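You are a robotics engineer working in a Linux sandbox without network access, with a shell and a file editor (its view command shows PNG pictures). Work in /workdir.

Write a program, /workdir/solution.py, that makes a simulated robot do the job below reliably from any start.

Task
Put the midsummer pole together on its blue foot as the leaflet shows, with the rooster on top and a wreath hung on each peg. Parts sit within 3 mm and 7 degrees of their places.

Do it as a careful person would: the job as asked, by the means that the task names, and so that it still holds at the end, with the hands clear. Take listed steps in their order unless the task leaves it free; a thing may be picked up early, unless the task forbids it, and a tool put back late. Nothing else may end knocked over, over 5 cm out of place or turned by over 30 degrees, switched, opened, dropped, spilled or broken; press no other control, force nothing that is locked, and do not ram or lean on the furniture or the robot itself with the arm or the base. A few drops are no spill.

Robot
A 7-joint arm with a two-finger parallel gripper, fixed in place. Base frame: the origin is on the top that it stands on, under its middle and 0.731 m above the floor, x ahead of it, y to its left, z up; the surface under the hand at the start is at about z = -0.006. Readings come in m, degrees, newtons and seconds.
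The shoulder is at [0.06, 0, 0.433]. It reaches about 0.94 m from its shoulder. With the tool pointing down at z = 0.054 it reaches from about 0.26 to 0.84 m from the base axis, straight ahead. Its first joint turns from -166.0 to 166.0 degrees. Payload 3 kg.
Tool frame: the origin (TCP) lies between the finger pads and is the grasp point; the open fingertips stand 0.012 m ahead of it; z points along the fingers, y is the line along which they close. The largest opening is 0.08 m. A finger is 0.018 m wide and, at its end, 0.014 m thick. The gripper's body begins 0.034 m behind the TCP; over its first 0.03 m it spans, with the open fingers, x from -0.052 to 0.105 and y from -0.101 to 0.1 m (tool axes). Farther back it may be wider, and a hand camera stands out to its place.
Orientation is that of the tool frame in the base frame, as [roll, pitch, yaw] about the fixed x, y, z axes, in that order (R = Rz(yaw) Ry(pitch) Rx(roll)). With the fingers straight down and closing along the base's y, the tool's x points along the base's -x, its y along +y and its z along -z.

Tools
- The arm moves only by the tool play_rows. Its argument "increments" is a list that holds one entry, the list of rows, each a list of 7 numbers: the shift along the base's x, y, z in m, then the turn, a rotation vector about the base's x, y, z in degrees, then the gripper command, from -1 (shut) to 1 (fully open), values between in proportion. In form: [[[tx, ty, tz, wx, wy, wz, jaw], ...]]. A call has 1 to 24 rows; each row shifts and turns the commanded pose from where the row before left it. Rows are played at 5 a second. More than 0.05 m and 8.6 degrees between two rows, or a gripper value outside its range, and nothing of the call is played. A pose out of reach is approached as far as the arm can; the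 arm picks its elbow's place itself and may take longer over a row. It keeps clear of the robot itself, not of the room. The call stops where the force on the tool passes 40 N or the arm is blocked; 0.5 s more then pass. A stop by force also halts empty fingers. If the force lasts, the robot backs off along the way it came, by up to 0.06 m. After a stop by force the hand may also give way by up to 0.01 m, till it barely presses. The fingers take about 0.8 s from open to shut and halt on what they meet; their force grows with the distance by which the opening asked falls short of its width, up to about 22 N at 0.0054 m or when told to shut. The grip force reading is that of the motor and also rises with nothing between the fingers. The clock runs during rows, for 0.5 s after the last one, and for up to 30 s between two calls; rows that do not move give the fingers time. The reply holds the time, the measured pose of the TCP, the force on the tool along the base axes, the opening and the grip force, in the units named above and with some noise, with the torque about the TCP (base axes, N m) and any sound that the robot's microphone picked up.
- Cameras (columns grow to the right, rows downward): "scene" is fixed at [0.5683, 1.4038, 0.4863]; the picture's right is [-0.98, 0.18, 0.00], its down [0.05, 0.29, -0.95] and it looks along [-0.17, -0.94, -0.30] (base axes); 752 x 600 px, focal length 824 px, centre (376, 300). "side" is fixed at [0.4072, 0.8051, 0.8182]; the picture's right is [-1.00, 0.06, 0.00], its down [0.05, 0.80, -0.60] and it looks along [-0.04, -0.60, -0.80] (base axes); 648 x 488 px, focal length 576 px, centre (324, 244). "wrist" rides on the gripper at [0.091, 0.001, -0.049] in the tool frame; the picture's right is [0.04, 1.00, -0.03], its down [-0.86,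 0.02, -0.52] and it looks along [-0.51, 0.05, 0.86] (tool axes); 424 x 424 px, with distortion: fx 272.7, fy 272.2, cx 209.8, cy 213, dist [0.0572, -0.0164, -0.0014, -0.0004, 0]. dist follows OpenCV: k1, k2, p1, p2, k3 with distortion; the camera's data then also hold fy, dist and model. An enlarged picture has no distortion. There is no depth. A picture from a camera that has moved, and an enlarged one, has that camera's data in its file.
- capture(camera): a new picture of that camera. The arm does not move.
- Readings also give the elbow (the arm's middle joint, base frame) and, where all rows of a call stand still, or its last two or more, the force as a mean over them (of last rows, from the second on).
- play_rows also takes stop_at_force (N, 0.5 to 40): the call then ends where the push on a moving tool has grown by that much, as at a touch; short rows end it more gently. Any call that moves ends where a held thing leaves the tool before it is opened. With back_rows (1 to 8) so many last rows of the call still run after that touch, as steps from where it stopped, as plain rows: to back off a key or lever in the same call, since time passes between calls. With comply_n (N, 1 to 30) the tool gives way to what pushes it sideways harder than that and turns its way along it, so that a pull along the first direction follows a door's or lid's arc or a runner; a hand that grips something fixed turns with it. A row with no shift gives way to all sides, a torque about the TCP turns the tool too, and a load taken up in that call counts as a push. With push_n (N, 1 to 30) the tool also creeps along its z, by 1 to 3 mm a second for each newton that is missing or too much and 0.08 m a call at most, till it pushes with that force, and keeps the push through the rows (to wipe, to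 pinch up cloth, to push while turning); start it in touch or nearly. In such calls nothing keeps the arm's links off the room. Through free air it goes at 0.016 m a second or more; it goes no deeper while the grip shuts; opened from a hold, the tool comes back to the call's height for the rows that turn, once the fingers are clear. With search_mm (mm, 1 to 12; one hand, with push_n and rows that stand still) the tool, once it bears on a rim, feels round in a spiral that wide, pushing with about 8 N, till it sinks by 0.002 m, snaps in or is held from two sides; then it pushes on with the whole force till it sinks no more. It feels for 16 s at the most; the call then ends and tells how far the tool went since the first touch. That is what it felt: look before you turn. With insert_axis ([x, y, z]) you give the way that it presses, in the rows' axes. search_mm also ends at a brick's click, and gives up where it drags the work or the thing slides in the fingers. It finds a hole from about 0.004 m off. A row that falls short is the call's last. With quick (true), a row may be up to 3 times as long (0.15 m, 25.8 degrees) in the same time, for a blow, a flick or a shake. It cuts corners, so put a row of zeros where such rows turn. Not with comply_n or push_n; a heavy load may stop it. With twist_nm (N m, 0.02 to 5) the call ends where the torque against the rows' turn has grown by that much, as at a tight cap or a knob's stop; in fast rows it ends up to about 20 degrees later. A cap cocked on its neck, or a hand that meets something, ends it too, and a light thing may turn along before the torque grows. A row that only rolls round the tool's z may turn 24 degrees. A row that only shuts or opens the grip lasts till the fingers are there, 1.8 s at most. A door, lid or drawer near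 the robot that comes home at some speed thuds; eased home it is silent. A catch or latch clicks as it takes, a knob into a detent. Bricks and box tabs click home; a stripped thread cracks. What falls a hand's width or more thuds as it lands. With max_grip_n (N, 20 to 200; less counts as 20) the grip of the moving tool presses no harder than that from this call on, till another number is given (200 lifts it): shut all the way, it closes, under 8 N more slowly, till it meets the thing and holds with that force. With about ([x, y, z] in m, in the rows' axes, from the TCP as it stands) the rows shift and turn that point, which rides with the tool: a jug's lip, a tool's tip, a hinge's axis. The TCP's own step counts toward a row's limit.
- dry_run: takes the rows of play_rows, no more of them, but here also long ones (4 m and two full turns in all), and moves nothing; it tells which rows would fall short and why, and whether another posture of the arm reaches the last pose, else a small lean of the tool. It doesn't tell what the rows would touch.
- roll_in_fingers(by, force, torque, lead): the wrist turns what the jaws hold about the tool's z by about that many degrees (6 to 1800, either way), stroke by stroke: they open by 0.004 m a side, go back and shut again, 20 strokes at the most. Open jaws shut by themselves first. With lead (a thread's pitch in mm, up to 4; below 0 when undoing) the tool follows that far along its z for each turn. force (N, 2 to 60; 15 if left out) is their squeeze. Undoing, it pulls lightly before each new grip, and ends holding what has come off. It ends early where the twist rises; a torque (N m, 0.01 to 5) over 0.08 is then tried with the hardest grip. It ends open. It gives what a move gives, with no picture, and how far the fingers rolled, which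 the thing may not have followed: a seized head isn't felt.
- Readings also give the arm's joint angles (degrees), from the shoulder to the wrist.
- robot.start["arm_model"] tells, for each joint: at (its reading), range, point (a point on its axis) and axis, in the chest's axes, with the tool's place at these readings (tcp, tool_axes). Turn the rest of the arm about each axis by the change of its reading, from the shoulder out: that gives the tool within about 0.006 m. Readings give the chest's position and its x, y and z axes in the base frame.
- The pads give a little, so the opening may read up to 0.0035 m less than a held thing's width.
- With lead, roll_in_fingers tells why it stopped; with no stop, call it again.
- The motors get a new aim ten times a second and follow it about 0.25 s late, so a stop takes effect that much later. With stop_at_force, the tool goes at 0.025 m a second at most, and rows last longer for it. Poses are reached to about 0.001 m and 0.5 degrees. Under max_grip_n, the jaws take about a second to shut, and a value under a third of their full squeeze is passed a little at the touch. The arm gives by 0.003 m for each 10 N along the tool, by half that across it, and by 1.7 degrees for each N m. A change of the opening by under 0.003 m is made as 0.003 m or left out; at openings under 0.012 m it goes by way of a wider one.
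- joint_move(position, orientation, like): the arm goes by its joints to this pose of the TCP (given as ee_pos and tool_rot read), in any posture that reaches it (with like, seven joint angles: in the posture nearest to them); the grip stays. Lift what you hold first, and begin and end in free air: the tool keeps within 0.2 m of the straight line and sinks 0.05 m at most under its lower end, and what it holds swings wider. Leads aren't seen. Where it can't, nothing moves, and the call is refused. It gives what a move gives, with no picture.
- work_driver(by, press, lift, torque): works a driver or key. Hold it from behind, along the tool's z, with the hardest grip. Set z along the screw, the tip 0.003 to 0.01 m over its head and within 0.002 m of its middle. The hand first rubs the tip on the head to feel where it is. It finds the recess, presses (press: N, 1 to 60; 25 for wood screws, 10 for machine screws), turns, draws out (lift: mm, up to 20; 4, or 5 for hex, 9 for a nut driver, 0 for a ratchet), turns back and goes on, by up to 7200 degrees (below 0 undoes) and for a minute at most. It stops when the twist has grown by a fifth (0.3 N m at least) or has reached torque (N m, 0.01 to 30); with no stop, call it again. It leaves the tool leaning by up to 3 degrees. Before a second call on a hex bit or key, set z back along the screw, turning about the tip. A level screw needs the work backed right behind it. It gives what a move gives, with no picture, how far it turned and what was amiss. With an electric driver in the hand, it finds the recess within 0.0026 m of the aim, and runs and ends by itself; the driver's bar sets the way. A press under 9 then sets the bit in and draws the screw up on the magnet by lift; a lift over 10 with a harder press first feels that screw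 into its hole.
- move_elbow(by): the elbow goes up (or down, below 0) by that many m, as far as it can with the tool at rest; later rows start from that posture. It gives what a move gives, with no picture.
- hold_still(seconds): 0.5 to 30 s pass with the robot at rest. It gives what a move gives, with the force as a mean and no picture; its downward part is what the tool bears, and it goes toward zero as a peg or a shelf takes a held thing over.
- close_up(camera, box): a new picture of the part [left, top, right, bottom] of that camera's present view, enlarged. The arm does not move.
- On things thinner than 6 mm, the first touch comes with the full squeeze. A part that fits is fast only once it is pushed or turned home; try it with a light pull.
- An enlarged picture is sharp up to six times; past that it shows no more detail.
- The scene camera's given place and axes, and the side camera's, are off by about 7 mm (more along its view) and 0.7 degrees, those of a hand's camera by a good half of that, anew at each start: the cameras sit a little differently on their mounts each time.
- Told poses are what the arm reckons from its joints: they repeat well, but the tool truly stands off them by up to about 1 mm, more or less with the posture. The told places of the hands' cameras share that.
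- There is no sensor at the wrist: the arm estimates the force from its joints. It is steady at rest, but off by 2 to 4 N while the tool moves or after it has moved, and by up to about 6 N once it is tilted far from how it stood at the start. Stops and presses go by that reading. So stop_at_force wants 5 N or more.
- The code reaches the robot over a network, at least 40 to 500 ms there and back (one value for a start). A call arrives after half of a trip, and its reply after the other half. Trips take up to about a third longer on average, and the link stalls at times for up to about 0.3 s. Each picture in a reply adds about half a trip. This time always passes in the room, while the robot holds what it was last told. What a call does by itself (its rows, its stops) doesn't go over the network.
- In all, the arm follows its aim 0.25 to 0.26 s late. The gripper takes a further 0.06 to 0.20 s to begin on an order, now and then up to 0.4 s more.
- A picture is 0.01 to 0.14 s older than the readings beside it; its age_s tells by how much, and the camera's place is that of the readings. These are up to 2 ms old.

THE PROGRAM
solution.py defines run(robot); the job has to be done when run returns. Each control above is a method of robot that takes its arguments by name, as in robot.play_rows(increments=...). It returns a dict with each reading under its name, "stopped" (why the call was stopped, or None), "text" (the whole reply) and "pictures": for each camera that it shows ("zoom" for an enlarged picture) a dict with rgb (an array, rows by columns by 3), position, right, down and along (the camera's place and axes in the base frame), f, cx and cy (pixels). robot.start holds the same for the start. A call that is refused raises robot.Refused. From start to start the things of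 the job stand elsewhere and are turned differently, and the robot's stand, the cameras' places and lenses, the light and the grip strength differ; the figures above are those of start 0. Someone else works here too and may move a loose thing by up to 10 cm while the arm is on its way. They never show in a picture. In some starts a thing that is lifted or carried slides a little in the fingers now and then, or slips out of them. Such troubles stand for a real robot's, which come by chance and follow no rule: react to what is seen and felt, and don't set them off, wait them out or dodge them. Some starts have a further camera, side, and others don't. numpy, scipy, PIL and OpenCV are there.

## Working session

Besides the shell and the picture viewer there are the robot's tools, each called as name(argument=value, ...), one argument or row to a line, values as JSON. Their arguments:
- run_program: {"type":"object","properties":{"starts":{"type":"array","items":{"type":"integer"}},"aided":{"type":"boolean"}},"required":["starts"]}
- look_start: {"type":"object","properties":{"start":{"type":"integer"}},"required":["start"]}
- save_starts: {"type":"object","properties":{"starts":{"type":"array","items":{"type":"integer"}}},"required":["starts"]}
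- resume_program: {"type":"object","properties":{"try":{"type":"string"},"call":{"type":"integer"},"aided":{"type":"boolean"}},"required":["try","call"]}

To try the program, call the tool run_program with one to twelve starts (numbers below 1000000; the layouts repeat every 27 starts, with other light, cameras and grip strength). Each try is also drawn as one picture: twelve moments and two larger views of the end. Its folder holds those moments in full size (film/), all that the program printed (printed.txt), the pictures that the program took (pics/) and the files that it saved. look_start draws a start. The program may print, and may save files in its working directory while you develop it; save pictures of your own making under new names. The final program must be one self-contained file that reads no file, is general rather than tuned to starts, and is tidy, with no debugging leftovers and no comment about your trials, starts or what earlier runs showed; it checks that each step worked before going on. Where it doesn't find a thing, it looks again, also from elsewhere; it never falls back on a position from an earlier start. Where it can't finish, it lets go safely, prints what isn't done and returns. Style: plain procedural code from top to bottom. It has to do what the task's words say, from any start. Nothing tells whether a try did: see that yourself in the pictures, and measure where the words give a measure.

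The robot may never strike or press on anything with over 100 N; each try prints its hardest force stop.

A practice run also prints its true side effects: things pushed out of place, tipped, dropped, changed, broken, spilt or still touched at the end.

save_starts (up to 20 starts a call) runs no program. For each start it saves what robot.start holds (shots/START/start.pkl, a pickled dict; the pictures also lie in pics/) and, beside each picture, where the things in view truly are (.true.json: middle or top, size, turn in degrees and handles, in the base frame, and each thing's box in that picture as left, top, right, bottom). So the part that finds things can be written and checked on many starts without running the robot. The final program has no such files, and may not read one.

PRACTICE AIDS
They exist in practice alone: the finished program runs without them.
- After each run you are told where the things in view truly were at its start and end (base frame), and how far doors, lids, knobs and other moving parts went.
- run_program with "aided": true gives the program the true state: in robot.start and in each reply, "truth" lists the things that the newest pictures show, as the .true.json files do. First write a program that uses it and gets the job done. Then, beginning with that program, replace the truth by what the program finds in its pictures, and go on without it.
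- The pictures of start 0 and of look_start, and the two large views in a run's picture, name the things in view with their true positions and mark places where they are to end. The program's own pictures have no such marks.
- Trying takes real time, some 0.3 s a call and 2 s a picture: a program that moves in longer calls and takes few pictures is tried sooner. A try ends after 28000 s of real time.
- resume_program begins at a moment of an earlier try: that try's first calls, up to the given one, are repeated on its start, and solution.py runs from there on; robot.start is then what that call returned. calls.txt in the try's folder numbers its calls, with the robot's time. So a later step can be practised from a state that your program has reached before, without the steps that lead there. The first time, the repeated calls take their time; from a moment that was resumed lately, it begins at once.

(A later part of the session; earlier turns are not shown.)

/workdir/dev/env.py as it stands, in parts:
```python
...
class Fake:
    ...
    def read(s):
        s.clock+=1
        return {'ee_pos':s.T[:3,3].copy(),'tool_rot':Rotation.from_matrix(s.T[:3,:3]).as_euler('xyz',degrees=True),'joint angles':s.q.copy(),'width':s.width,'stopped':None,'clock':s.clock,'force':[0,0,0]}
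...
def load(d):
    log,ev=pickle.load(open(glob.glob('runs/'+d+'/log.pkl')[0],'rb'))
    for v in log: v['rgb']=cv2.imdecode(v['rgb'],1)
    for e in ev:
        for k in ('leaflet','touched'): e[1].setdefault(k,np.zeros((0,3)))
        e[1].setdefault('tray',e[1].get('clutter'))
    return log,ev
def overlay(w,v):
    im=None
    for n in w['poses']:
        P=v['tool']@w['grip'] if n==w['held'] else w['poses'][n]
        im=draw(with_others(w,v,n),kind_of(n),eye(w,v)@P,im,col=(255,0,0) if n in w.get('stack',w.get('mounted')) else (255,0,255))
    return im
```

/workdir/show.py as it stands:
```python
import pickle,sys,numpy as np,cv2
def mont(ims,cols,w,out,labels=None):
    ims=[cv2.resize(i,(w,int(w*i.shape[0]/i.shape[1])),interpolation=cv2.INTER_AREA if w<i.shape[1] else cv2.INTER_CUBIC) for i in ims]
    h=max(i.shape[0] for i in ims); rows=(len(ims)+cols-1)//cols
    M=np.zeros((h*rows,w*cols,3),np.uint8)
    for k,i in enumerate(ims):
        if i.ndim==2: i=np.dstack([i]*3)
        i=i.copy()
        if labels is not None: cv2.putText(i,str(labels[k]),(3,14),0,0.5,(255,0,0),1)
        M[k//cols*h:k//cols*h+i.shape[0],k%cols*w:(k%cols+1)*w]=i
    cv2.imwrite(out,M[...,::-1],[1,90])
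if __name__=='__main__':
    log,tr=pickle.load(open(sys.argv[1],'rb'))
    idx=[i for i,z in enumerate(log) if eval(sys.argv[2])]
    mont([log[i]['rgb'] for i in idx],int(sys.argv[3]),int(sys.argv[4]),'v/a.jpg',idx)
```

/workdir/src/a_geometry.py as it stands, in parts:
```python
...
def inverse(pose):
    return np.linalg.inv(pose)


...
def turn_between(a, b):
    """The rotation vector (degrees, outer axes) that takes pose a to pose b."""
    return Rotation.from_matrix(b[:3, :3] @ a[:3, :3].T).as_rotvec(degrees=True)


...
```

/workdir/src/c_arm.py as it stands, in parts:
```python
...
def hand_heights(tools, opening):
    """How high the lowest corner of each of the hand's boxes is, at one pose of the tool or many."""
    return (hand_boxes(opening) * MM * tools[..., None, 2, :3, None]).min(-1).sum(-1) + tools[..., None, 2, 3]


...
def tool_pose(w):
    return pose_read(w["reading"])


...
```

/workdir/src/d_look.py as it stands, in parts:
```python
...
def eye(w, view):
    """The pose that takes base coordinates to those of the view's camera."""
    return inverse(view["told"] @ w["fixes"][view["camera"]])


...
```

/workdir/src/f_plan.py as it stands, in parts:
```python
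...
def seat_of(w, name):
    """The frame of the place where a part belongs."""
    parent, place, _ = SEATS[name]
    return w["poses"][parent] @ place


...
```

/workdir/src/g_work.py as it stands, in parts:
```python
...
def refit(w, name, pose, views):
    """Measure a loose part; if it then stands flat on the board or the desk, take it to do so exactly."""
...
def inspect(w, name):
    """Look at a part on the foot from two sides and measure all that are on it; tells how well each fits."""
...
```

run_program(
  starts=[2702,2703,2704,2706,2707,2708],
)

```text
start 2702: the program ran to its end; ended at 860 s after 508 calls; force stops 1, the hardest at 40 N; side effects: none; picture: runs/028_start2702/film.png
truly, at the start (base frame, m): pole foot middle [0.459, 0.092, 0.016], turned -172.0 degrees; leafy pole middle [0.33, 0.176, 0.078], turned 82.0 degrees; spoked garland middle [0.556, 0.151, 0.003], turned -146.0 degrees; leafy crossbar middle [0.281, 0.045, 0.004], turned -178.0 degrees; pole spire middle [0.709, 0.138, 0.028], turned 106.0 degrees; gilt rooster middle [0.629, 0.199, 0.017], turned -10.0 degrees; flower wreath middle [0.606, 0.031, 0.023], turned 161.0 degrees; flower wreath middle [0.703, 0.033, 0.023], turned 171.0 degrees; midsummer pole board middle [0.468, 0.116, 0.003], turned -2.0 degrees; midsummer pole leaflet middle [0.519, 0.48, 0.123], turned 1.0 degrees
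truly, at the end (base frame, m): pole foot middle [0.459, 0.092, 0.016], turned -172.0 degrees; leafy pole middle [0.459, 0.092, 0.09], turned -82.0 degrees; spoked garland middle [0.459, 0.092, 0.09], turned 7.0 degrees; leafy crossbar middle [0.458, 0.102, 0.146], turned -172.0 degrees; pole spire middle [0.46, 0.092, 0.185], turned -172.0 degrees; gilt rooster middle [0.46, 0.092, 0.224], turned -174.0 degrees; flower wreath middle [0.52, 0.119, 0.13], turned 9.0 degrees; flower wreath middle [0.394, 0.1, 0.131], turned -172.0 degrees; midsummer pole board middle [0.468, 0.116, 0.003], turned -2.0 degrees
truly, parts that move: disc player play key slides from 0 (shut) to 2 (open) mm: -0 at the start, -0 to -0 on the way, -0 at the end
The midsummer pole is put together.

start 2703: the program ran to its end; ended at 946 s after 558 calls; force stops 0; side effects: none; picture: runs/028_start2703/film.png
truly, at the start (base frame, m): pole foot middle [0.399, 0.083, 0.02], turned -167.0 degrees; leafy pole middle [0.297, 0.179, 0.082], turned -101.0 degrees; spoked garland middle [0.209, 0.225, 0.007], turned -30.0 degrees; leafy crossbar middle [0.26, 0.064, 0.008], turned -178.0 degrees; pole spire middle [0.738, 0.16, 0.032], turned 84.0 degrees; gilt rooster middle [0.671, 0.089, 0.021], turned -45.0 degrees; flower wreath middle [0.601, 0.048, 0.027], turned 177.0 degrees; flower wreath middle [0.693, 0.044, 0.027], turned -4.0 degrees; midsummer pole board middle [0.455, 0.105, 0.007], turned -3.0 degrees
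truly, at the end (base frame, m): pole foot middle [0.399, 0.083, 0.02], turned -167.0 degrees; leafy pole middle [0.4, 0.083, 0.094], turned -78.0 degrees; spoked garland middle [0.399, 0.083, 0.094], turned 12.0 degrees; leafy crossbar middle [0.411, 0.085, 0.15], turned -78.0 degrees; pole spire middle [0.4, 0.083, 0.189], turned -79.0 degrees; gilt rooster middle [0.4, 0.082, 0.228], turned 101.0 degrees; flower wreath middle [0.431, 0.024, 0.135], turned -78.0 degrees; flower wreath middle [0.405, 0.149, 0.134], turned 102.0 degrees; midsummer pole board middle [0.455, 0.105, 0.007], turned -3.0 degrees
truly, parts that move: disc player play key slides from 0 (shut) to 2 (open) mm: -0 at the start, -0 to -0 on the way, -0 at the end; disc player lid turns from 0 (shut) to 75 (open) degrees: -0 at the start, -0 to -0 on the way, -0 at the end
Trying again: the crossbar slipped out of the fingers.
The midsummer pole is put together.

start 2704: the program ran to its end; ended at 763 s after 500 calls; force stops 0; side effects: none; picture: runs/028_start2704/film.png
truly, at the start (base frame, m): pole foot middle [0.045, -0.454, 0.017], turned -110.0 degrees; leafy pole middle [0.138, -0.329, 0.078], turned -90.0 degrees; spoked garland middle [0.173, -0.233, 0.004], turned -171.0 degrees; leafy crossbar middle [0.031, -0.273, 0.004], turned -71.0 degrees; pole spire middle [0.077, -0.727, 0.028], turned 128.0 degrees; gilt rooster middle [0.14, -0.677, 0.018], turned 82.0 degrees; flower wreath middle [0.006, -0.606, 0.023], turned 85.0 degrees; flower wreath middle [0.017, -0.692, 0.023], turned 89.0 degrees
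truly, at the end (base frame, m): pole foot middle [0.045, -0.454, 0.017], turned -110.0 degrees; leafy pole middle [0.045, -0.454, 0.09], turned -110.0 degrees; spoked garland middle [0.046, -0.454, 0.091], turned -109.0 degrees; leafy crossbar middle [0.055, -0.458, 0.146], turned 70.0 degrees; pole spire middle [0.045, -0.454, 0.185], turned -20.0 degrees; gilt rooster middle [0.045, -0.455, 0.225], turned 70.0 degrees; flower wreath middle [0.041, -0.521, 0.131], turned 70.0 degrees; flower wreath middle [0.084, -0.4, 0.131], turned -110.0 degrees; midsummer pole board middle [0.07, -0.463, 0.004], turned -95.0 degrees
truly, parts that move: disc player play key slides from 0 (shut) to 2 (open) mm: -0 at the start, -0 to -0 on the way, -0 at the end; disc player lid turns from 0 (shut) to 75 (open) degrees: -0 at the start, -0 to -0 on the way, -0 at the end
Trying again: the pole stuck when it was lifted.
The midsummer pole is put together.

start 2706: the program ran to its end; ended at 1494 s after 896 calls; force stops 1, the hardest at 40 N; side effects: none; picture: runs/028_start2706/film.png
truly, at the start (base frame, m): pole foot middle [0.378, 0.144, 0.02], turned 124.0 degrees; leafy pole middle [0.579, 0.196, 0.082], turned 124.0 degrees; spoked garland middle [0.68, 0.234, 0.007], turned -178.0 degrees; leafy crossbar middle [0.519, 0.305, 0.008], turned 21.0 degrees; pole spire middle [0.283, 0.001, 0.032], turned -17.0 degrees; gilt rooster middle [0.231, -0.091, 0.015], turned -179.0 degrees; flower wreath middle [0.27, 0.077, 0.027], turned 41.0 degrees; flower wreath middle [0.2, 0.017, 0.027], turned 41.0 degrees; midsummer pole board middle [0.415, 0.135, 0.007], turned -139.0 degrees
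truly, at the end (base frame, m): pole foot middle [0.378, 0.149, 0.02], turned 123.0 degrees; leafy pole middle [0.38, 0.148, 0.094], turned 123.0 degrees; spoked garland middle [0.38, 0.148, 0.094], turned 33.0 degrees; leafy crossbar middle [0.39, 0.152, 0.15], turned 123.0 degrees; pole spire middle [0.382, 0.145, 0.189], turned -147.0 degrees; gilt rooster middle [0.383, 0.143, 0.228], turned 121.0 degrees; flower wreath middle [0.432, 0.103, 0.132], turned 124.0 degrees; flower wreath middle [0.197, 0.029, 0.027], turned 39.0 degrees
truly, parts that move: disc player play key slides from 0 (shut) to 2 (open) mm: -0 at the start, -0 to -0 on the way, -0 at the end; disc player lid turns from 0 (shut) to 75 (open) degrees: -0 at the start, -0 to -0 on the way, -0 at the end
Trying again: the first wreath stuck when it was lifted.
Trying again: the first wreath slipped out of the fingers.
Trying again: the second wreath stuck when it was lifted.
Trying again: the hand met something on its way to the second wreath.
Trying again: the second wreath stuck when it was lifted.
Trying again: the second wreath stuck when it was lifted.
Trying again: the second wreath stuck when it was lifted.
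Trying again: the fingers did not get the second wreath squarely.
Trying again: the second wreath stuck when it was lifted.
Trying again: the second wreath stuck when it was lifted.
Trying again: the second wreath stuck when it was lifted.
Trying again: the second wreath stuck when it was lifted.
Trying again: the second wreath stuck when it was lifted.
Trying again: the second wreath stuck when it was lifted.
Not done: the second wreath.

start 2707: the program ran to its end; ended at 1244 s after 749 calls; force stops 0; side effects: none; picture: runs/028_start2707/film.png
truly, at the start (base frame, m): pole foot middle [0.388, -0.218, 0.023], turned -63.0 degrees; leafy pole middle [0.318, -0.108, 0.084], turned 146.0 degrees; spoked garland middle [0.287, 0.005, 0.01], turned 160.0 degrees; leafy crossbar middle [0.224, -0.111, 0.01], turned 162.0 degrees; pole spire middle [0.519, -0.358, 0.034], turned 30.0 degrees; gilt rooster middle [0.502, -0.3, 0.024], turned 22.0 degrees; flower wreath middle [0.454, -0.371, 0.029], turned 133.0 degrees; flower wreath middle [0.508, -0.456, 0.029], turned 134.0 degrees; midsummer pole leaflet middle [0.68, -0.026, 0.13], turned -45.0 degrees; midsummer pole board middle [0.391, -0.229, 0.01], turned -47.0 degrees; pocket diary middle [0.359, 0.183, 0.005], turned -9.0 degrees; folded glasses middle [0.482, 0.337, 0.059], turned -17.0 degrees; disc player middle [0.515, 0.313, 0.016], turned -45.0 degrees
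truly, at the end (base frame, m): pole foot middle [0.388, -0.218, 0.023], turned -63.0 degrees; leafy pole middle [0.39, -0.217, 0.096], turned 27.0 degrees; spoked garland middle [0.39, -0.218, 0.097], turned -153.0 degrees; leafy crossbar middle [0.402, -0.212, 0.152], turned 116.0 degrees; pole spire middle [0.393, -0.216, 0.192], turned -63.0 degrees; gilt rooster middle [0.395, -0.215, 0.231], turned 117.0 degrees; flower wreath middle [0.437, -0.266, 0.137], turned 111.0 degrees; flower wreath middle [0.379, -0.152, 0.137], turned -61.0 degrees; midsummer pole board middle [0.391, -0.229, 0.01], turned -47.0 degrees; midsummer pole leaflet middle [0.68, -0.026, 0.13], turned -45.0 degrees
truly, parts that move: disc player lid turns from 0 (shut) to 75 (open) degrees: -0 at the start, -0 to -0 on the way, -0 at the end
Trying again: the first wreath did not sit well.
Trying again: the second wreath did not sit well.
Trying again: the second wreath did not sit well.
Trying again: the crossbar was not straight.
Trying again: the pole was not straight.
Trying again: the second wreath did not sit well.
The midsummer pole is put together.

start 2708: the program ran to its end; ended at 720 s after 473 calls; force stops 0; side effects: none; picture: runs/028_start2708/film.png
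truly, at the start (base frame, m): pole foot middle [0.378, -0.26, 0.025], turned 175.0 degrees; leafy pole middle [0.354, -0.101, 0.087], turned 132.0 degrees; spoked garland middle [0.281, 0.004, 0.012], turned 149.0 degrees; leafy crossbar middle [0.249, -0.136, 0.013], turned -66.0 degrees; pole spire middle [0.656, -0.382, 0.037], turned -108.0 degrees; gilt rooster middle [0.558, -0.39, 0.026], turned -69.0 degrees; flower wreath middle [0.468, -0.386, 0.032], turned -46.0 degrees; flower wreath middle [0.503, -0.453, 0.032], turned 139.0 degrees; disc player play key middle [0.547, 0.2, 0.039], slid to -0.0 (shut 0.0, open 0.002); midsummer pole leaflet middle [0.695, -0.083, 0.132], turned -53.0 degrees; tall troll figure middle [0.776, 0.348, 0.228], turned -41.0 degrees; radio aerial tip middle [0.575, 0.446, 0.414], slid to 0.0 (shut 0.0, open 0.17); pocket diary middle [0.389, 0.1, 0.007], turned 15.0 degrees; folded glasses middle [0.504, 0.323, 0.061], turned -18.0 degrees; disc player middle [0.536, 0.298, 0.018], turned -46.0 degrees; mobile phone middle [0.725, 0.174, 0.004], turned 47.0 degrees
truly, at the end (base frame, m): pole foot middle [0.378, -0.26, 0.025], turned 175.0 degrees; leafy pole middle [0.378, -0.26, 0.099], turned 85.0 degrees; spoked garland middle [0.378, -0.26, 0.099], turned 175.0 degrees; leafy crossbar middle [0.378, -0.272, 0.155], turned -5.0 degrees; pole spire middle [0.379, -0.26, 0.194], turned 175.0 degrees; gilt rooster middle [0.378, -0.26, 0.233], turned -6.0 degrees; flower wreath middle [0.441, -0.286, 0.14], turned -4.0 degrees; flower wreath middle [0.313, -0.274, 0.14], turned -4.0 degrees; midsummer pole board middle [0.406, -0.242, 0.012], turned -48.0 degrees
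truly, parts that move: disc player play key slides from 0 (shut) to 2 (open) mm: -0 at the start, -0 to -0 on the way, -0 at the end; radio aerial tip slides from 0 (shut) to 170 (open) mm: 0 at the start, 0 to 0 on the way, 0 at the end; disc player lid turns from 0 (shut) to 75 (open) degrees: -0 at the start, -0 to -0 on the way, -0 at the end
The midsummer pole is put together.
```

```bash
cd /workdir && cat > dev/lg.sh <<'EOF'
# usage: lg.sh run pattern [n]
sed -n "/$2/,\$p" runs/$1/out.txt | sed 's/ st\[[^]]*\]//; s/ga\[.*ro\[[^]]*\][^ ]*//; s/foo\[.*roo\[[^]]*\]//; s/cpu [0-9]*//; s/Trying again/T/; s/  */ /g' | cut -c1-150 | head -${3:-40}
EOF
grep -B2 -A1 "stop .*force\|stop .*block" runs/028_start2702/out.txt runs/028_start2706/out.txt | cut -c14-330; echo; bash dev/lg.sh 028_start2706 "locate first wreath" 26
```

```text
t2702/out.txt-[536] locate rooster [628.73 199.56  20.58] [0.63 0.75] up 1.00 low 0.2 cpu 1
t2702/out.txt-[536]   plan 5.2 h149 t15 h352 t15 [ 1.04  0.   27.86] cpu 1
t2702/out.txt:     stop 558.5 stopped in row 2: the force on the tool passed its limit at 40 N (the readings are from after the stop); the commanded pose is now the measured one [-1.2, -0.6, 0.9] 
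t2702/out.txt-[562]   picked, width 11.9 [629.49 199.02  70.78]

t2706/out.txt-[824] locate second wreath [201.    18.49  26.34] [0.7  0.71] up 0.00 low -0.5 cpu 1
t2706/out.txt-[824]   plan 37.0 h9 t-26 h85 t2 [-28.77  -5.64  -2.05] cpu 12
t2706/out.txt:     stop 853.5 stopped in row 14: the force on the tool passed its limit at 40 N (the readings are from after the stop); the commanded pose is now the measured one [-0.2, 1.4, 0.9] 
t2706/out.txt-Trying again: the hand met something on its way to the second wreath.

[541] locate first wreath [269.49 76.82 23.99] [0.71 0.7 ] up 0.00 low -2.9 
[541] plan 15.0 h112 t45 h199 t44 [ 1.56 5.81 -6.01] 
 stop 568.3 stopped in row 2: [6.0, 2.3, 11.1] [ 70.1 148. -103.7]
 stop 569.3 stopped in row 2: [3.2, -0.1, -2.8] [ 70.2 149.2 -103.9]
T: the first wreath stuck when it was lifted.
[584] locate first wreath [269.06 76.58 25.09] [0.71 0.7 ] up 0.00 low -1.8 
[584] plan 18.2 h184 t14 h292 t-44 [22.04 21.53 2.82] 
 stop 618.4 stopped in row 5: the held thing left the tool; the commanded pose is now the measured one [-0.4, 0.3, -0.8] [ 63.3 147.6 -87.4]
T: the first wreath slipped out of the fingers.
[654] recognise True fir[275.13 80.88 26.85] sec[201.63 17.38 26.85]
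[673] locate first wreath [274.43 81.33 25.72] [0.73 0.7 ] up 0.00 low -1.1 
[673] plan 7.5 h201 t18 h292 t-44 [-22.48 21.78 0. ] 
[702] picked, width 8.4 [273.9 81.06 75.62]
[713] e70 grip [ 3.6 -0.5 -3.1] [ 1.1 -0.5 -0.2] 31 [0.72 0.69] [0.76 0.67] at [ -4.7 -35.8 7.6]
[713] e72 grip [ 0. -0.1 0.1] [-0.2 0.3 0.3] 31 [0.7 0.7] [0.76 0.67] at [ -4.6 -35.7 7.7]
[724] e74 grip [-0.2 -0.3 0.1] [-0.5 0.4 1. ] 31 [0.72 0.62] [0.79 0.76] at [ 1.2 -23.8 7.3]
[750] e75 inspect first wreath err [434.77 99.81 132.45] fi[0.78 0.74]1.9/1
[770] locate second wreath [201.42 18.11 25.59] [0.73 0.71] up -0.00 low -1.3 
[770] plan 20.6 h189 t30 h266 t88 [-23.18 9.14 -0.97] 
 stop 807.5 stopped in row 3: [1.1, -0.1, 4.4] [ -61.4 237.1 -103.8]
 stop 808.7 stopped in row 3: [1.7, 1.2, -1.8] [ -61.1 236.6 -105.1]
T: the second wreath stuck when it was lifted.
[824] locate second wreath [201. 18.49 26.34] [0.7 0.71] up 0.00 low -0.5 
[824] plan 37.0 h9 t-26 h85 t2 [-28.77 -5.64 -2.05] 
 stop 853.5 stopped in row 14: the force on the tool passed its limit at 40 N (the readings are from after the stop); the commanded pose is now the me
T: the hand met something on its way to the second wreath.
```

```bash
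cd /workdir && cat > dev/t13.py <<'EOF'
exec(open('dev/env.py').read())
ims=[]
for d,ts in (('028_start2702',[558.5]),('028_start2706',[568.3,807.5])):
    log,ev=load(d)
    for t in ts:
        fn,w,a,tr=[e for e in ev if e[0]=='refit' and e[1]['reading']['clock']<t][-1]
        T=tool_pose(w); print(d,w['reading'],a[0],(inverse(a[1])@T)[:3,3]*1000,'heights',(hand_heights(T,w['reading']['width'])-w['ground'])*1000)
        P,sh=refit(w,a[0],a[1],[log[j] for j in a[2]]); print(sh,(P-a[1])[:3,3]*1000,turn_between(a[1],P))
        ims.append(cv2.resize(overlay(w,log[a[2][-1]]),(500,500)))
cv2.imwrite('v/a.jpg',np.hstack(ims)[...,::-1])
EOF
python3 - < dev/t13.py; awk '$2>545 && $2<565' runs/028_start2702/calls.txt | tr '\n' ';'; ls runs/028_start2706/film
```

```text
028_start2702 {'ee_pos': [0.6303, 0.1984, 0.0251], 'tool_rot': [179.8, -14.7, 169.5], 'width': 0.0259, 'clock': 552.6, 'joint angles': [17.1, 55.6, 0.8, 95.6, 9.7, 42.1, 20.3]} rooster [ 0.69 -0.01 28.01] heights [ 15.01  32.43  39.67  14.87  32.26  39.47  56.07  56.93  88.65 101.61 113.61 159.92]
[0.63 0.75 0.83 0.72] [ 0.14  0.06 -0.2 ] [0.01 0.01 0.05]
028_start2706 {'ee_pos': [0.2723, 0.0701, 0.0323], 'tool_rot': [156.9, -42.7, 146.8], 'width': 0.0624, 'clock': 562.4, 'joint angles': [-4.4, 38.8, 2.3, 152.1, 72.5, 41.9, -36.5]} first wreath [ 2.3   6.25 -5.99] heights [ 27.11  40.72  45.64   4.94  15.52  17.84  11.66  19.69 104.46  90.91  43.36  86.95]
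[0.72 0.69 0.73 0.72] [-0.02  0.19  0.07] [ 0.51 -1.   -0.06]
028_start2706 {'ee_pos': [0.22, 0.0321, 0.0366], 'tool_rot': [173.9, -30.5, -155.4], 'width': 0.023, 'clock': 800.6, 'joint angles': [11.4, 34.1, -0.5, 165.5, -3.4, 11.5, -8.4]} second wreath [-22.88   9.92  -1.62] heights [ 22.84  38.71  44.83  19.4   34.32  39.61  45.76  44.74 108.18 106.02  90.9  135.27]
[0.74 0.7  0.73 0.7 ] [0.14 0.32 0.61] [-0.46  0.42  0.15]
324 546.0 s joint_move;325 546.4 s close_up;326 548.2 s play_rows;327 549.5 s play_rows;328 552.6 s play_rows;329 553.0 s close_up;330 554.6 s play_rows;331 555.9 s play_rows;332 557.1 s play_rows;333 558.5 s play_rows;334 562.2 s play_rows;335 564.2 s joint_move;00_0s.png
01_47s.png
02_85s.png
03_133s.png
04_209s.png
05_359s.png
06_494s.png
07_680s.png
08_843s.png
09_1087s.png
10_1272s.png
11_1494s.png
```

View /workdir/v/a.jpg

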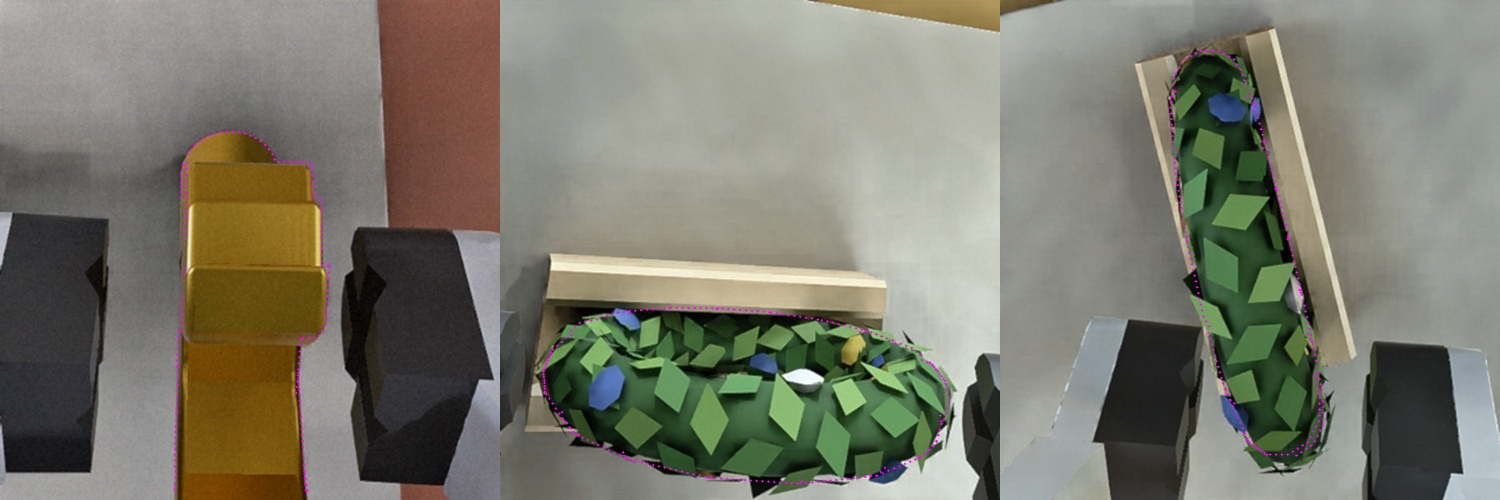

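```bash
cd /workdir && bash dev/lg.sh 028_start2707 "locate first wreath" 60 | grep -v " grip \[" ; cat > dev/t23.py <<'EOF'
exec(open('dev/env.py').read())
for d in DD:
    log,ev=load(d)
    for i,(fn,w,a,tr) in enumerate(ev):
        if fn=='inspect' and 'wreath' in a[0]:
            vs=[dict(v) for v in log if v['clock']>=w['reading']['clock'] and 'inspect' in v['tag']][:4]
            go_and_face=set_opening=lambda *a:None; take_view=lambda *a:vs.pop(0)
            inspect(w,a[0]); n=a[0]; F=inverse(w['poses']['foot'])
            print(d[-4:],i,n[:3],((inverse(seat_of(w,n))@w['poses'][n])[:3,3]*1000).round(1),'pole',turn_between(np.eye(4),F@w['poses']['pole']).round(1),'bar',turn_between(np.eye(4),F@w['poses']['crossbar']).round(1))
EOF
(echo "DD=['028_start2707']"; cat dev/t23.py) | python3 -
cat > dev/t13.py <<'EOF'
exec(open('dev/env.py').read())
log,ev=load('028_start2703'); ims=[]
vs=[v for v in log if 'locate:crossbar' in v['tag']]+[v for v in log if 'inspect:crossbar' in v['tag']][1::2]
ims=[cv2.resize(v['rgb'],(400,400)) for v in vs]
cv2.imwrite('v/a.jpg',np.vstack([np.hstack(ims[0::2][:3]),np.hstack(ims[1::2][:3])])[...,::-1])
EOF
python3 - < dev/t13.py
```

```text
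[644] locate first wreath [ 453.26 -370.87 29.35] [0.63 0.6 ] up -0.00 low -0.5 
[644] plan 4.7 h355 t0 h334 t-44 [-28.1 9.5 -0. ] 
[670] picked, width 9.0 [ 453.27 -370.95 79.53]
[722] e66 inspect first wreath err [ 435.46 -267.39 135.59] fi[0.79 0.65]3.8/2
[722] regrip h336 t-49 [-26.59 -13.15 0. ] 
T: the first wreath did not sit well.
[791] e73 inspect first wreath err [ 434.98 -265.72 135.61] fi[0.69 0.76]1.8/1
[802] locate second wreath [ 507.14 -455.8 30.1 ] [0.68 0.62] up -0.01 low 0.3 
[802] plan 9.0 h89 t14 h232 t16 [-0. 8.21 -2.2 ] 
[831] picked, width 51.9 [ 508.48 -455.81 79.22]
[882] e82 inspect second wreath err [ 374.13 -151.97 137.85] fi[0.72 0.72]2.7/1 se[0.71 0.71]3.0/1
[882] regrip h52 t-31 [1.35 5.05 9.95] 
T: the second wreath did not sit well.
[979] e91 inspect second wreath err [ 380.76 -151.06 137.06] fi[0. 0.7]1.5/1 se[0.73 0.78]2.6/3
[979] regrip h318 t61 [ 18.41 -14.89 0. ] 
T: the second wreath did not sit well.
[1054] e98 inspect second wreath err [ 381.2 -150.73 136.44] fi[0.76 0.72]1.8/1 se[0.67 0.69]2.3/0
[1065] e99 inspect rooster err [ 393.93 -214.57 234.58] fi[0.71 0.76]1.8/1 se[0.67 0.62]1.7/1
[1074] e100 inspect first wreath err [ 434.72 -267.21 136.96] fi[0.75 0.74]1.9/1 se[0. 0.7]2.3/1
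[1074] regrip h161 t69 [-52.62 8.25 7.5 ] 
T: the crossbar was not straight.
[1118] e101 inspect first wreath err [ 434.67 -265.63 137.33] fi[0.71 0.76]1.2/1 se[0.75 0. ]4.3/2
[1142] e102 inspect second wreath err [ 379.65 -150.85 136.57] fi[0.75 0. ]1.7/1 se[0.71 0.72]2.7/1
[1142] regrip h330 t0 [ 0. 0. 28.] 
 stop 1151.1 stopped in row 8: [0.1, -0.2, 0.7] 
T: the pole was not straight.
[1166] e103 inspect second wreath err [ 379.05 -151.07 137.27] fi[0.68 0. ]1.5/1 se[0.78 0.71]3.4/1
[1166] regrip h48 t-32 [-0. 5.23 9.95] 
T: the second wreath did not sit well.
[1240] e110 inspect second wreath err [ 378.61 -151.25 136.74] fi[0. 0.69]1.0/1 se[0.73 0.75]1.4/2
The midsummer pole is put together.
2707 66 fir [-2.5 -1.3  2.5] pole [ 0.6 -1.1 -0. ] bar [ 1.1 -2.5 -0.2]
2707 73 fir [-0.4 -1.4  1.1] pole [ 0.4 -1.1  0. ] bar [ 0.8 -2.8 -0.3]
2707 82 sec [ 1.2 -0.3  2.8] pole [-0.1 -0.1 -0. ] bar [0.2 0.5 0.3]
2707 91 sec [0.4 2.3 0.4] pole [2.1 0.3 0. ] bar [ 0.9  0.6 -1.9]
2707 98 sec [1.  0.7 2. ] pole [ 1.6 -0.1  0. ] bar [ 1.6  0.8 -3.5]
2707 100 fir [ 1.1 -0.8  1.6] pole [ 1.5 -0.2  0. ] bar [ 1.6  1.6 -3.6]
2707 101 fir [ 0.1 -0.9  0.6] pole [ 1.7 -0.  -0. ] bar [ 1.2 -0.2 -3.5]
2707 102 sec [1.9 1.7 1.8] pole [ 1.6 -0.2 -0. ] bar [ 1.9  0.6 -2.9]
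2707 103 sec [0.4 3.2 1.1] pole [ 1.9 -0.  -0. ] bar [ 1.4  0.2 -3. ]
2707 110 sec [0.6 1.2 0.4] pole [2.2 0.2 0. ] bar [ 1.6  0.6 -0.6]
```

View /workdir/v/a.jpg

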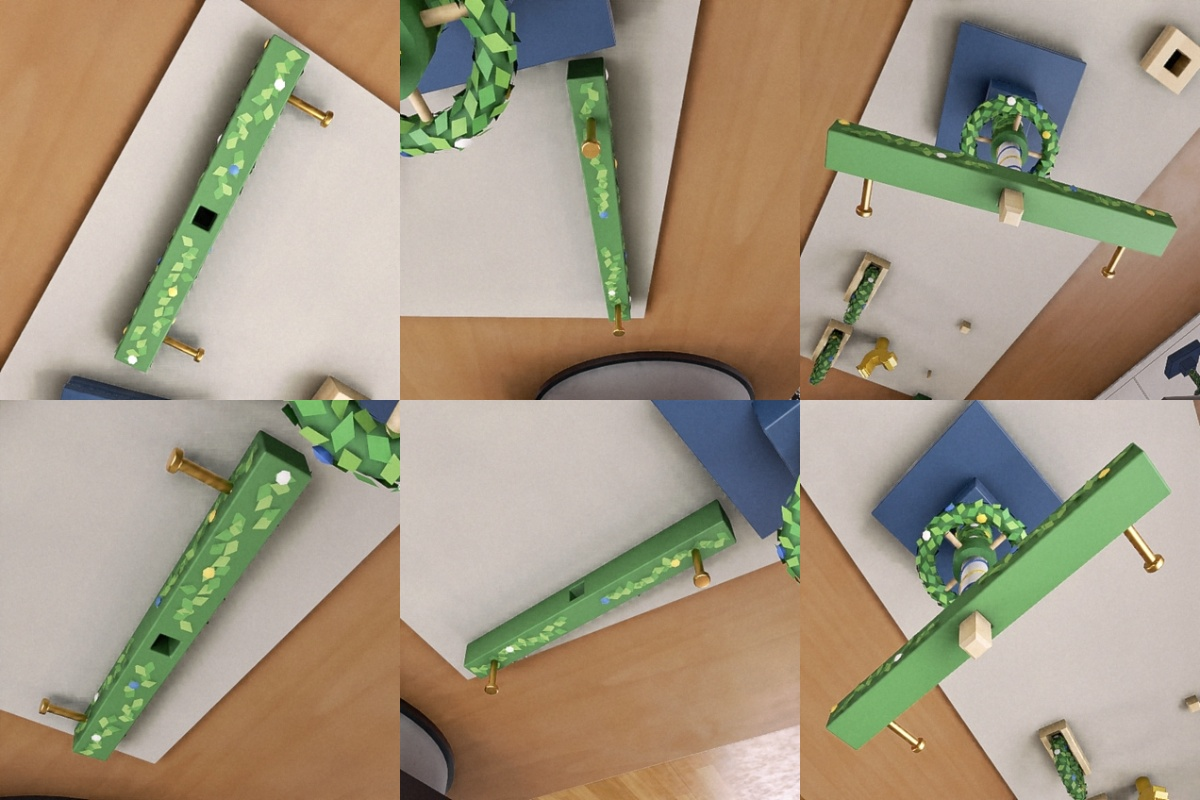

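```bash
cd /workdir && wc -l src/*.py dev/hooks.py && cat src/a_geometry.py
```

```text
  199 src/a_geometry.py
  139 src/b_vision.py
  267 src/c_arm.py
  196 src/d_look.py
  213 src/e_survey.py
  243 src/f_plan.py
  588 src/g_work.py
  114 dev/hooks.py
 1959 total
"""Put the midsummer pole together on its foot, step by step as the leaflet shows.

The parts are found by their colours and outlines. Each one is measured closely with the
hand's camera before it is gripped, again in the hand, and once more where it has been put.
Poses are 4 x 4 matrices in metres; the shapes of the parts are written in millimetres.
"""
from itertools import product

import cv2
import numpy as np
from scipy.spatial import ConvexHull, cKDTree
from scipy.spatial.transform import Rotation

MM = 0.001
UP = np.array([0.0, 0.0, 1.0])


# ---------------------------------------------------------------- poses

def frame(place=(0, 0, 0), turn=(0, 0, 0)):
    """A pose from a place in m and a rotation vector in degrees."""
    pose = np.eye(4)
    pose[:3, :3] = cv2.Rodrigues(np.radians(np.array(turn, float)))[0]
    pose[:3, 3] = place
    return pose


def at(x, y, z):
    return frame(np.array([x, y, z]) * MM)


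def about(axis, degrees):
    return frame(turn=np.eye(3)["xyz".index(axis)] * degrees)


def inverse(pose):
    return np.linalg.inv(pose)


def carry(pose, points):
    return np.asarray(points) @ pose[:3, :3].T + pose[:3, 3]


def turned(pose, pivot, turn):
    """A pose turned about a point, by a rotation vector in degrees."""
    return frame(pivot, turn) @ frame(-pivot) @ pose


def turn_between(a, b):
    """The rotation vector (degrees, outer axes) that takes pose a to pose b."""
    return Rotation.from_matrix(b[:3, :3] @ a[:3, :3].T).as_rotvec(degrees=True)


def apart(a, b):
    """Distance (m) and angle (degrees) between two poses."""
    return np.linalg.norm(a[:3, 3] - b[:3, 3]), np.linalg.norm(turn_between(a, b))


def within(a, b, millimetres, degrees):
    distance, angle = apart(a, b)
    return distance < millimetres * MM and angle < degrees


# ---------------------------------------------------------------- the parts

def block(x, y, z, bevel=0.3):
    corners = np.array(list(product(x, y, z)), float)
    inward = np.sign(corners.mean(0) - corners) * bevel
    return np.vstack([corners + inward * (1 - axis) for axis in np.eye(3)])


def squares(*levels):
    return np.array([(x * side / 2, y * side / 2, z) for side, z in levels
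                     for x, y in product((-1, 1), repeat=2)])


def discs(*levels, corners=24):
    angles = np.arange(corners) * 2 * np.pi / corners
    return np.array([(r * np.cos(a), r * np.sin(a), z) for r, z in levels for a in angles])


def slab(outline, thickness):
    return np.array([(x, side * thickness / 2, z) for x, z in outline for side in (-1, 1)])


def around(points, times):
    return [carry(about("z", 360 * k / times), points) for k in range(times)]


def hoop(radius, tube, z):
    section = discs((tube, 0), corners=12)[:, [0, 2, 1]] + (radius, 0, z)
    piece = np.vstack([section, carry(about("z", 22.5), section)])
    return [("leafy", points) for points in around(piece, 16)]


def solid(paint, points):
    """A convex piece with its bounding planes; a flat one is a mere mark on a face."""
    points = np.array(points, float) * MM
    planes = None
    if np.linalg.matrix_rank(points - points[0], tol=1e-6) == 3:
        planes = np.unique(ConvexHull(points).equations.round(6), axis=0)
    return {"paint": paint, "points": points, "planes": planes}


def thinned(points, spacing):
    return points[np.unique(np.round(points / spacing), axis=0, return_index=True)[1]]


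def skin(solids):
    """Points about 3 mm apart all over a part, for the checks of clearance."""
    points = []
    for piece in solids:
        if piece["planes"] is not None:
            for a, b, c in piece["points"][ConvexHull(piece["points"]).simplices]:
                n = int(max(np.linalg.norm(b - a), np.linalg.norm(c - a)) / (3 * MM)) + 1
                u, v = np.triu_indices(n + 1)
                points.append(a + np.outer(u / n, b - a) + np.outer(1 - v / n, c - a))
    return thinned(np.vstack(points), 3 * MM)


PEG_X, PEG_Z = 64, 7.4
PEG = discs((1.9, -9), (1.9, -28.5))[:, [0, 2, 1]]
PEG_HEAD = discs((3.5, -28.5), (3.5, -31))[:, [0, 2, 1]]
SPOKE = discs((1.4, 10), (1.4, 21), corners=8)[:, [2, 0, 1]] + (0, 0, 4.6)
HUB_STAVE = discs((6.75, 0), (6.75, 14), (10.6, 0), (10.6, 14), corners=16).reshape(4, 16, 3)[:, :2].reshape(8, 3)
TENON_FACE = list(product([4.3], (-4.2, 4.2), (130, 161)))
SPIRE_FACE = list(product([9.05], (-8.8, 8.8), (0.1, 22.7)))
SHAPES = {
    "foot": [("blue", block((-43, 43), (-43, 43), (0, 18), 0.4)),
             ("blue", block((-16, 16), (-16, 16), (17, 40))),
             ("plain", squares((31.7, 40))), ("hole", squares((12.8, 40)))],
    "pole": [("plain", squares((10, 0), (12, 1.5), (12, 28.3))),
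             ("leafy", discs((9, 28.3), (9.55, 33), (9.55, 70), (8.8, 75))),
             ("plain", discs((6.15, 75), (6.15, 130))),
             ("plain", squares((8.5, 130), (8.5, 161), (5.9, 163))),
             *[("plain", face) for face in around(TENON_FACE, 4)]],
    "garland": [*hoop(23.9, 4.55, 4.55), *[("green", stave) for stave in around(HUB_STAVE, 16)],
                ("hole", discs((6.7, 14))), *[("wood", spoke) for spoke in around(SPOKE, 4)]],
    "crossbar": [("green", block((-82.2, 82.2), (-9, 9), (0, 14.8))),
                 ("hole", squares((9.1, 14.8))), ("hole", squares((9.1, 0))),
                 *[("gold", piece + (x, 0, PEG_Z)) for piece in (PEG, PEG_HEAD)
                   for x in (-PEG_X, PEG_X)]],
    "spire": [("green", block((-9, 9), (-9, 9), (0, 22.8))), *[("plain", face) for face in around(SPIRE_FACE, 4)],
              ("leafy", discs((6.5, 22.8), (6.5, 45))), ("green", discs((6.1, 45), (6.1, 49), (5, 50))),
              ("gold", discs((2, 50), (2, 61.5), (1, 63)))],
    "rooster": [("gold", discs((6.1, 0), (6.1, 16))),
                *[("gold", slab(outline, 12)) for outline in (
                    [(-6, 16), (6, 16), (11.9, 20.8), (13.2, 27.3), (-3, 27.3), (-13.1, 25.2), (-11.1, 19.8)],
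                    [(3.6, 27), (13.2, 27), (14.3, 33), (14.3, 37), (8.3, 37)],
                    [(7.3, 35), (14.3, 35), (14.3, 40.4), (10.6, 41.1), (7.1, 40.1)],
                    [(14, 32.8), (18.2, 35.2), (14, 37.2)],
                    [(-3, 27), (-7.7, 35.2), (-11.9, 38.5), (-17.6, 38), (-5, 27)],
                    [(-13, 35.6), (-19.6, 31.8), (-7, 26.5), (-5, 27)],
                    [(-14, 32), (-18.8, 25.2), (-5, 25.2)])]],
    "wreath": hoop(22.1, 4.9, 0),
}
SOLIDS = {kind: [solid(*piece) for piece in pieces] for kind, pieces in SHAPES.items()}
SKIN = {kind: skin(solids) for kind, solids in SOLIDS.items()}
BOARD_HALF, BOARD_THICKNESS = np.array([0.28, 0.11]), 0.006

# The leaflet's steps: what each part goes onto, where it ends on that, and how far it slides on.
SEATS = {
    "pole": ("foot", at(0, 0, 12), 28),
    "garland": ("pole", at(0, 0, 75), 88),
    "crossbar": ("pole", at(0, 0, 130), 33),
    "spire": ("pole", at(0, 0, 145), 18),
    "rooster": ("spire", at(0, 0, 50), 13),
    "first wreath": ("crossbar", at(-PEG_X, -19, PEG_Z - 15.7), 0),
    "second wreath": ("crossbar", at(PEG_X, -19, PEG_Z - 15.7), 0),
}
SHOULDER_OF_POLE = 55  # how far (mm) over its place the garland passes from the tenon to the round shaft
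QUARTERS = np.array([about("z", angle) for angle in range(0, 360, 90)])
# The turns that leave each part as it is.
ALIKE = {"foot": QUARTERS, "pole": QUARTERS, "garland": QUARTERS, "spire": QUARTERS,
         "crossbar": QUARTERS[:1], "rooster": QUARTERS[:1],
         "wreath": np.array([about("x", flip) @ about("z", angle) for flip in (0, 180) for angle in range(0, 360, 15)])}
CROSSBAR_FLIP = at(0, 0, 2 * PEG_Z) @ about("y", 180)  # it looks the same upside down
# How each part may rest, upright first: its tilt, and the turn about the vertical that repeats it.
RESTS = {
    "foot": [(np.eye(4), 90)],
    "pole": [(np.eye(4), 90), (about("y", 90), 360)],
    "garland": [(np.eye(4), 90)],
    "crossbar": [(np.eye(4), 360), (about("x", -90), 180)],
    "spire": [(np.eye(4), 90), (about("y", 90), 360)],
    "rooster": [(about(*tilt), 360) for tilt in (("x", 0), ("x", 90), ("x", -90), ("y", -63), ("y", 71), ("y", 187))],
    "wreath": [(about("x", 90), 180), (np.eye(4), 1)],
}


def kind_of(name):
    return name.split()[-1]


def skin_of(name, pose):
    return carry(pose, SKIN[kind_of(name)])


def middle_of(name, pose):
    return skin_of(name, pose).mean(0)
```

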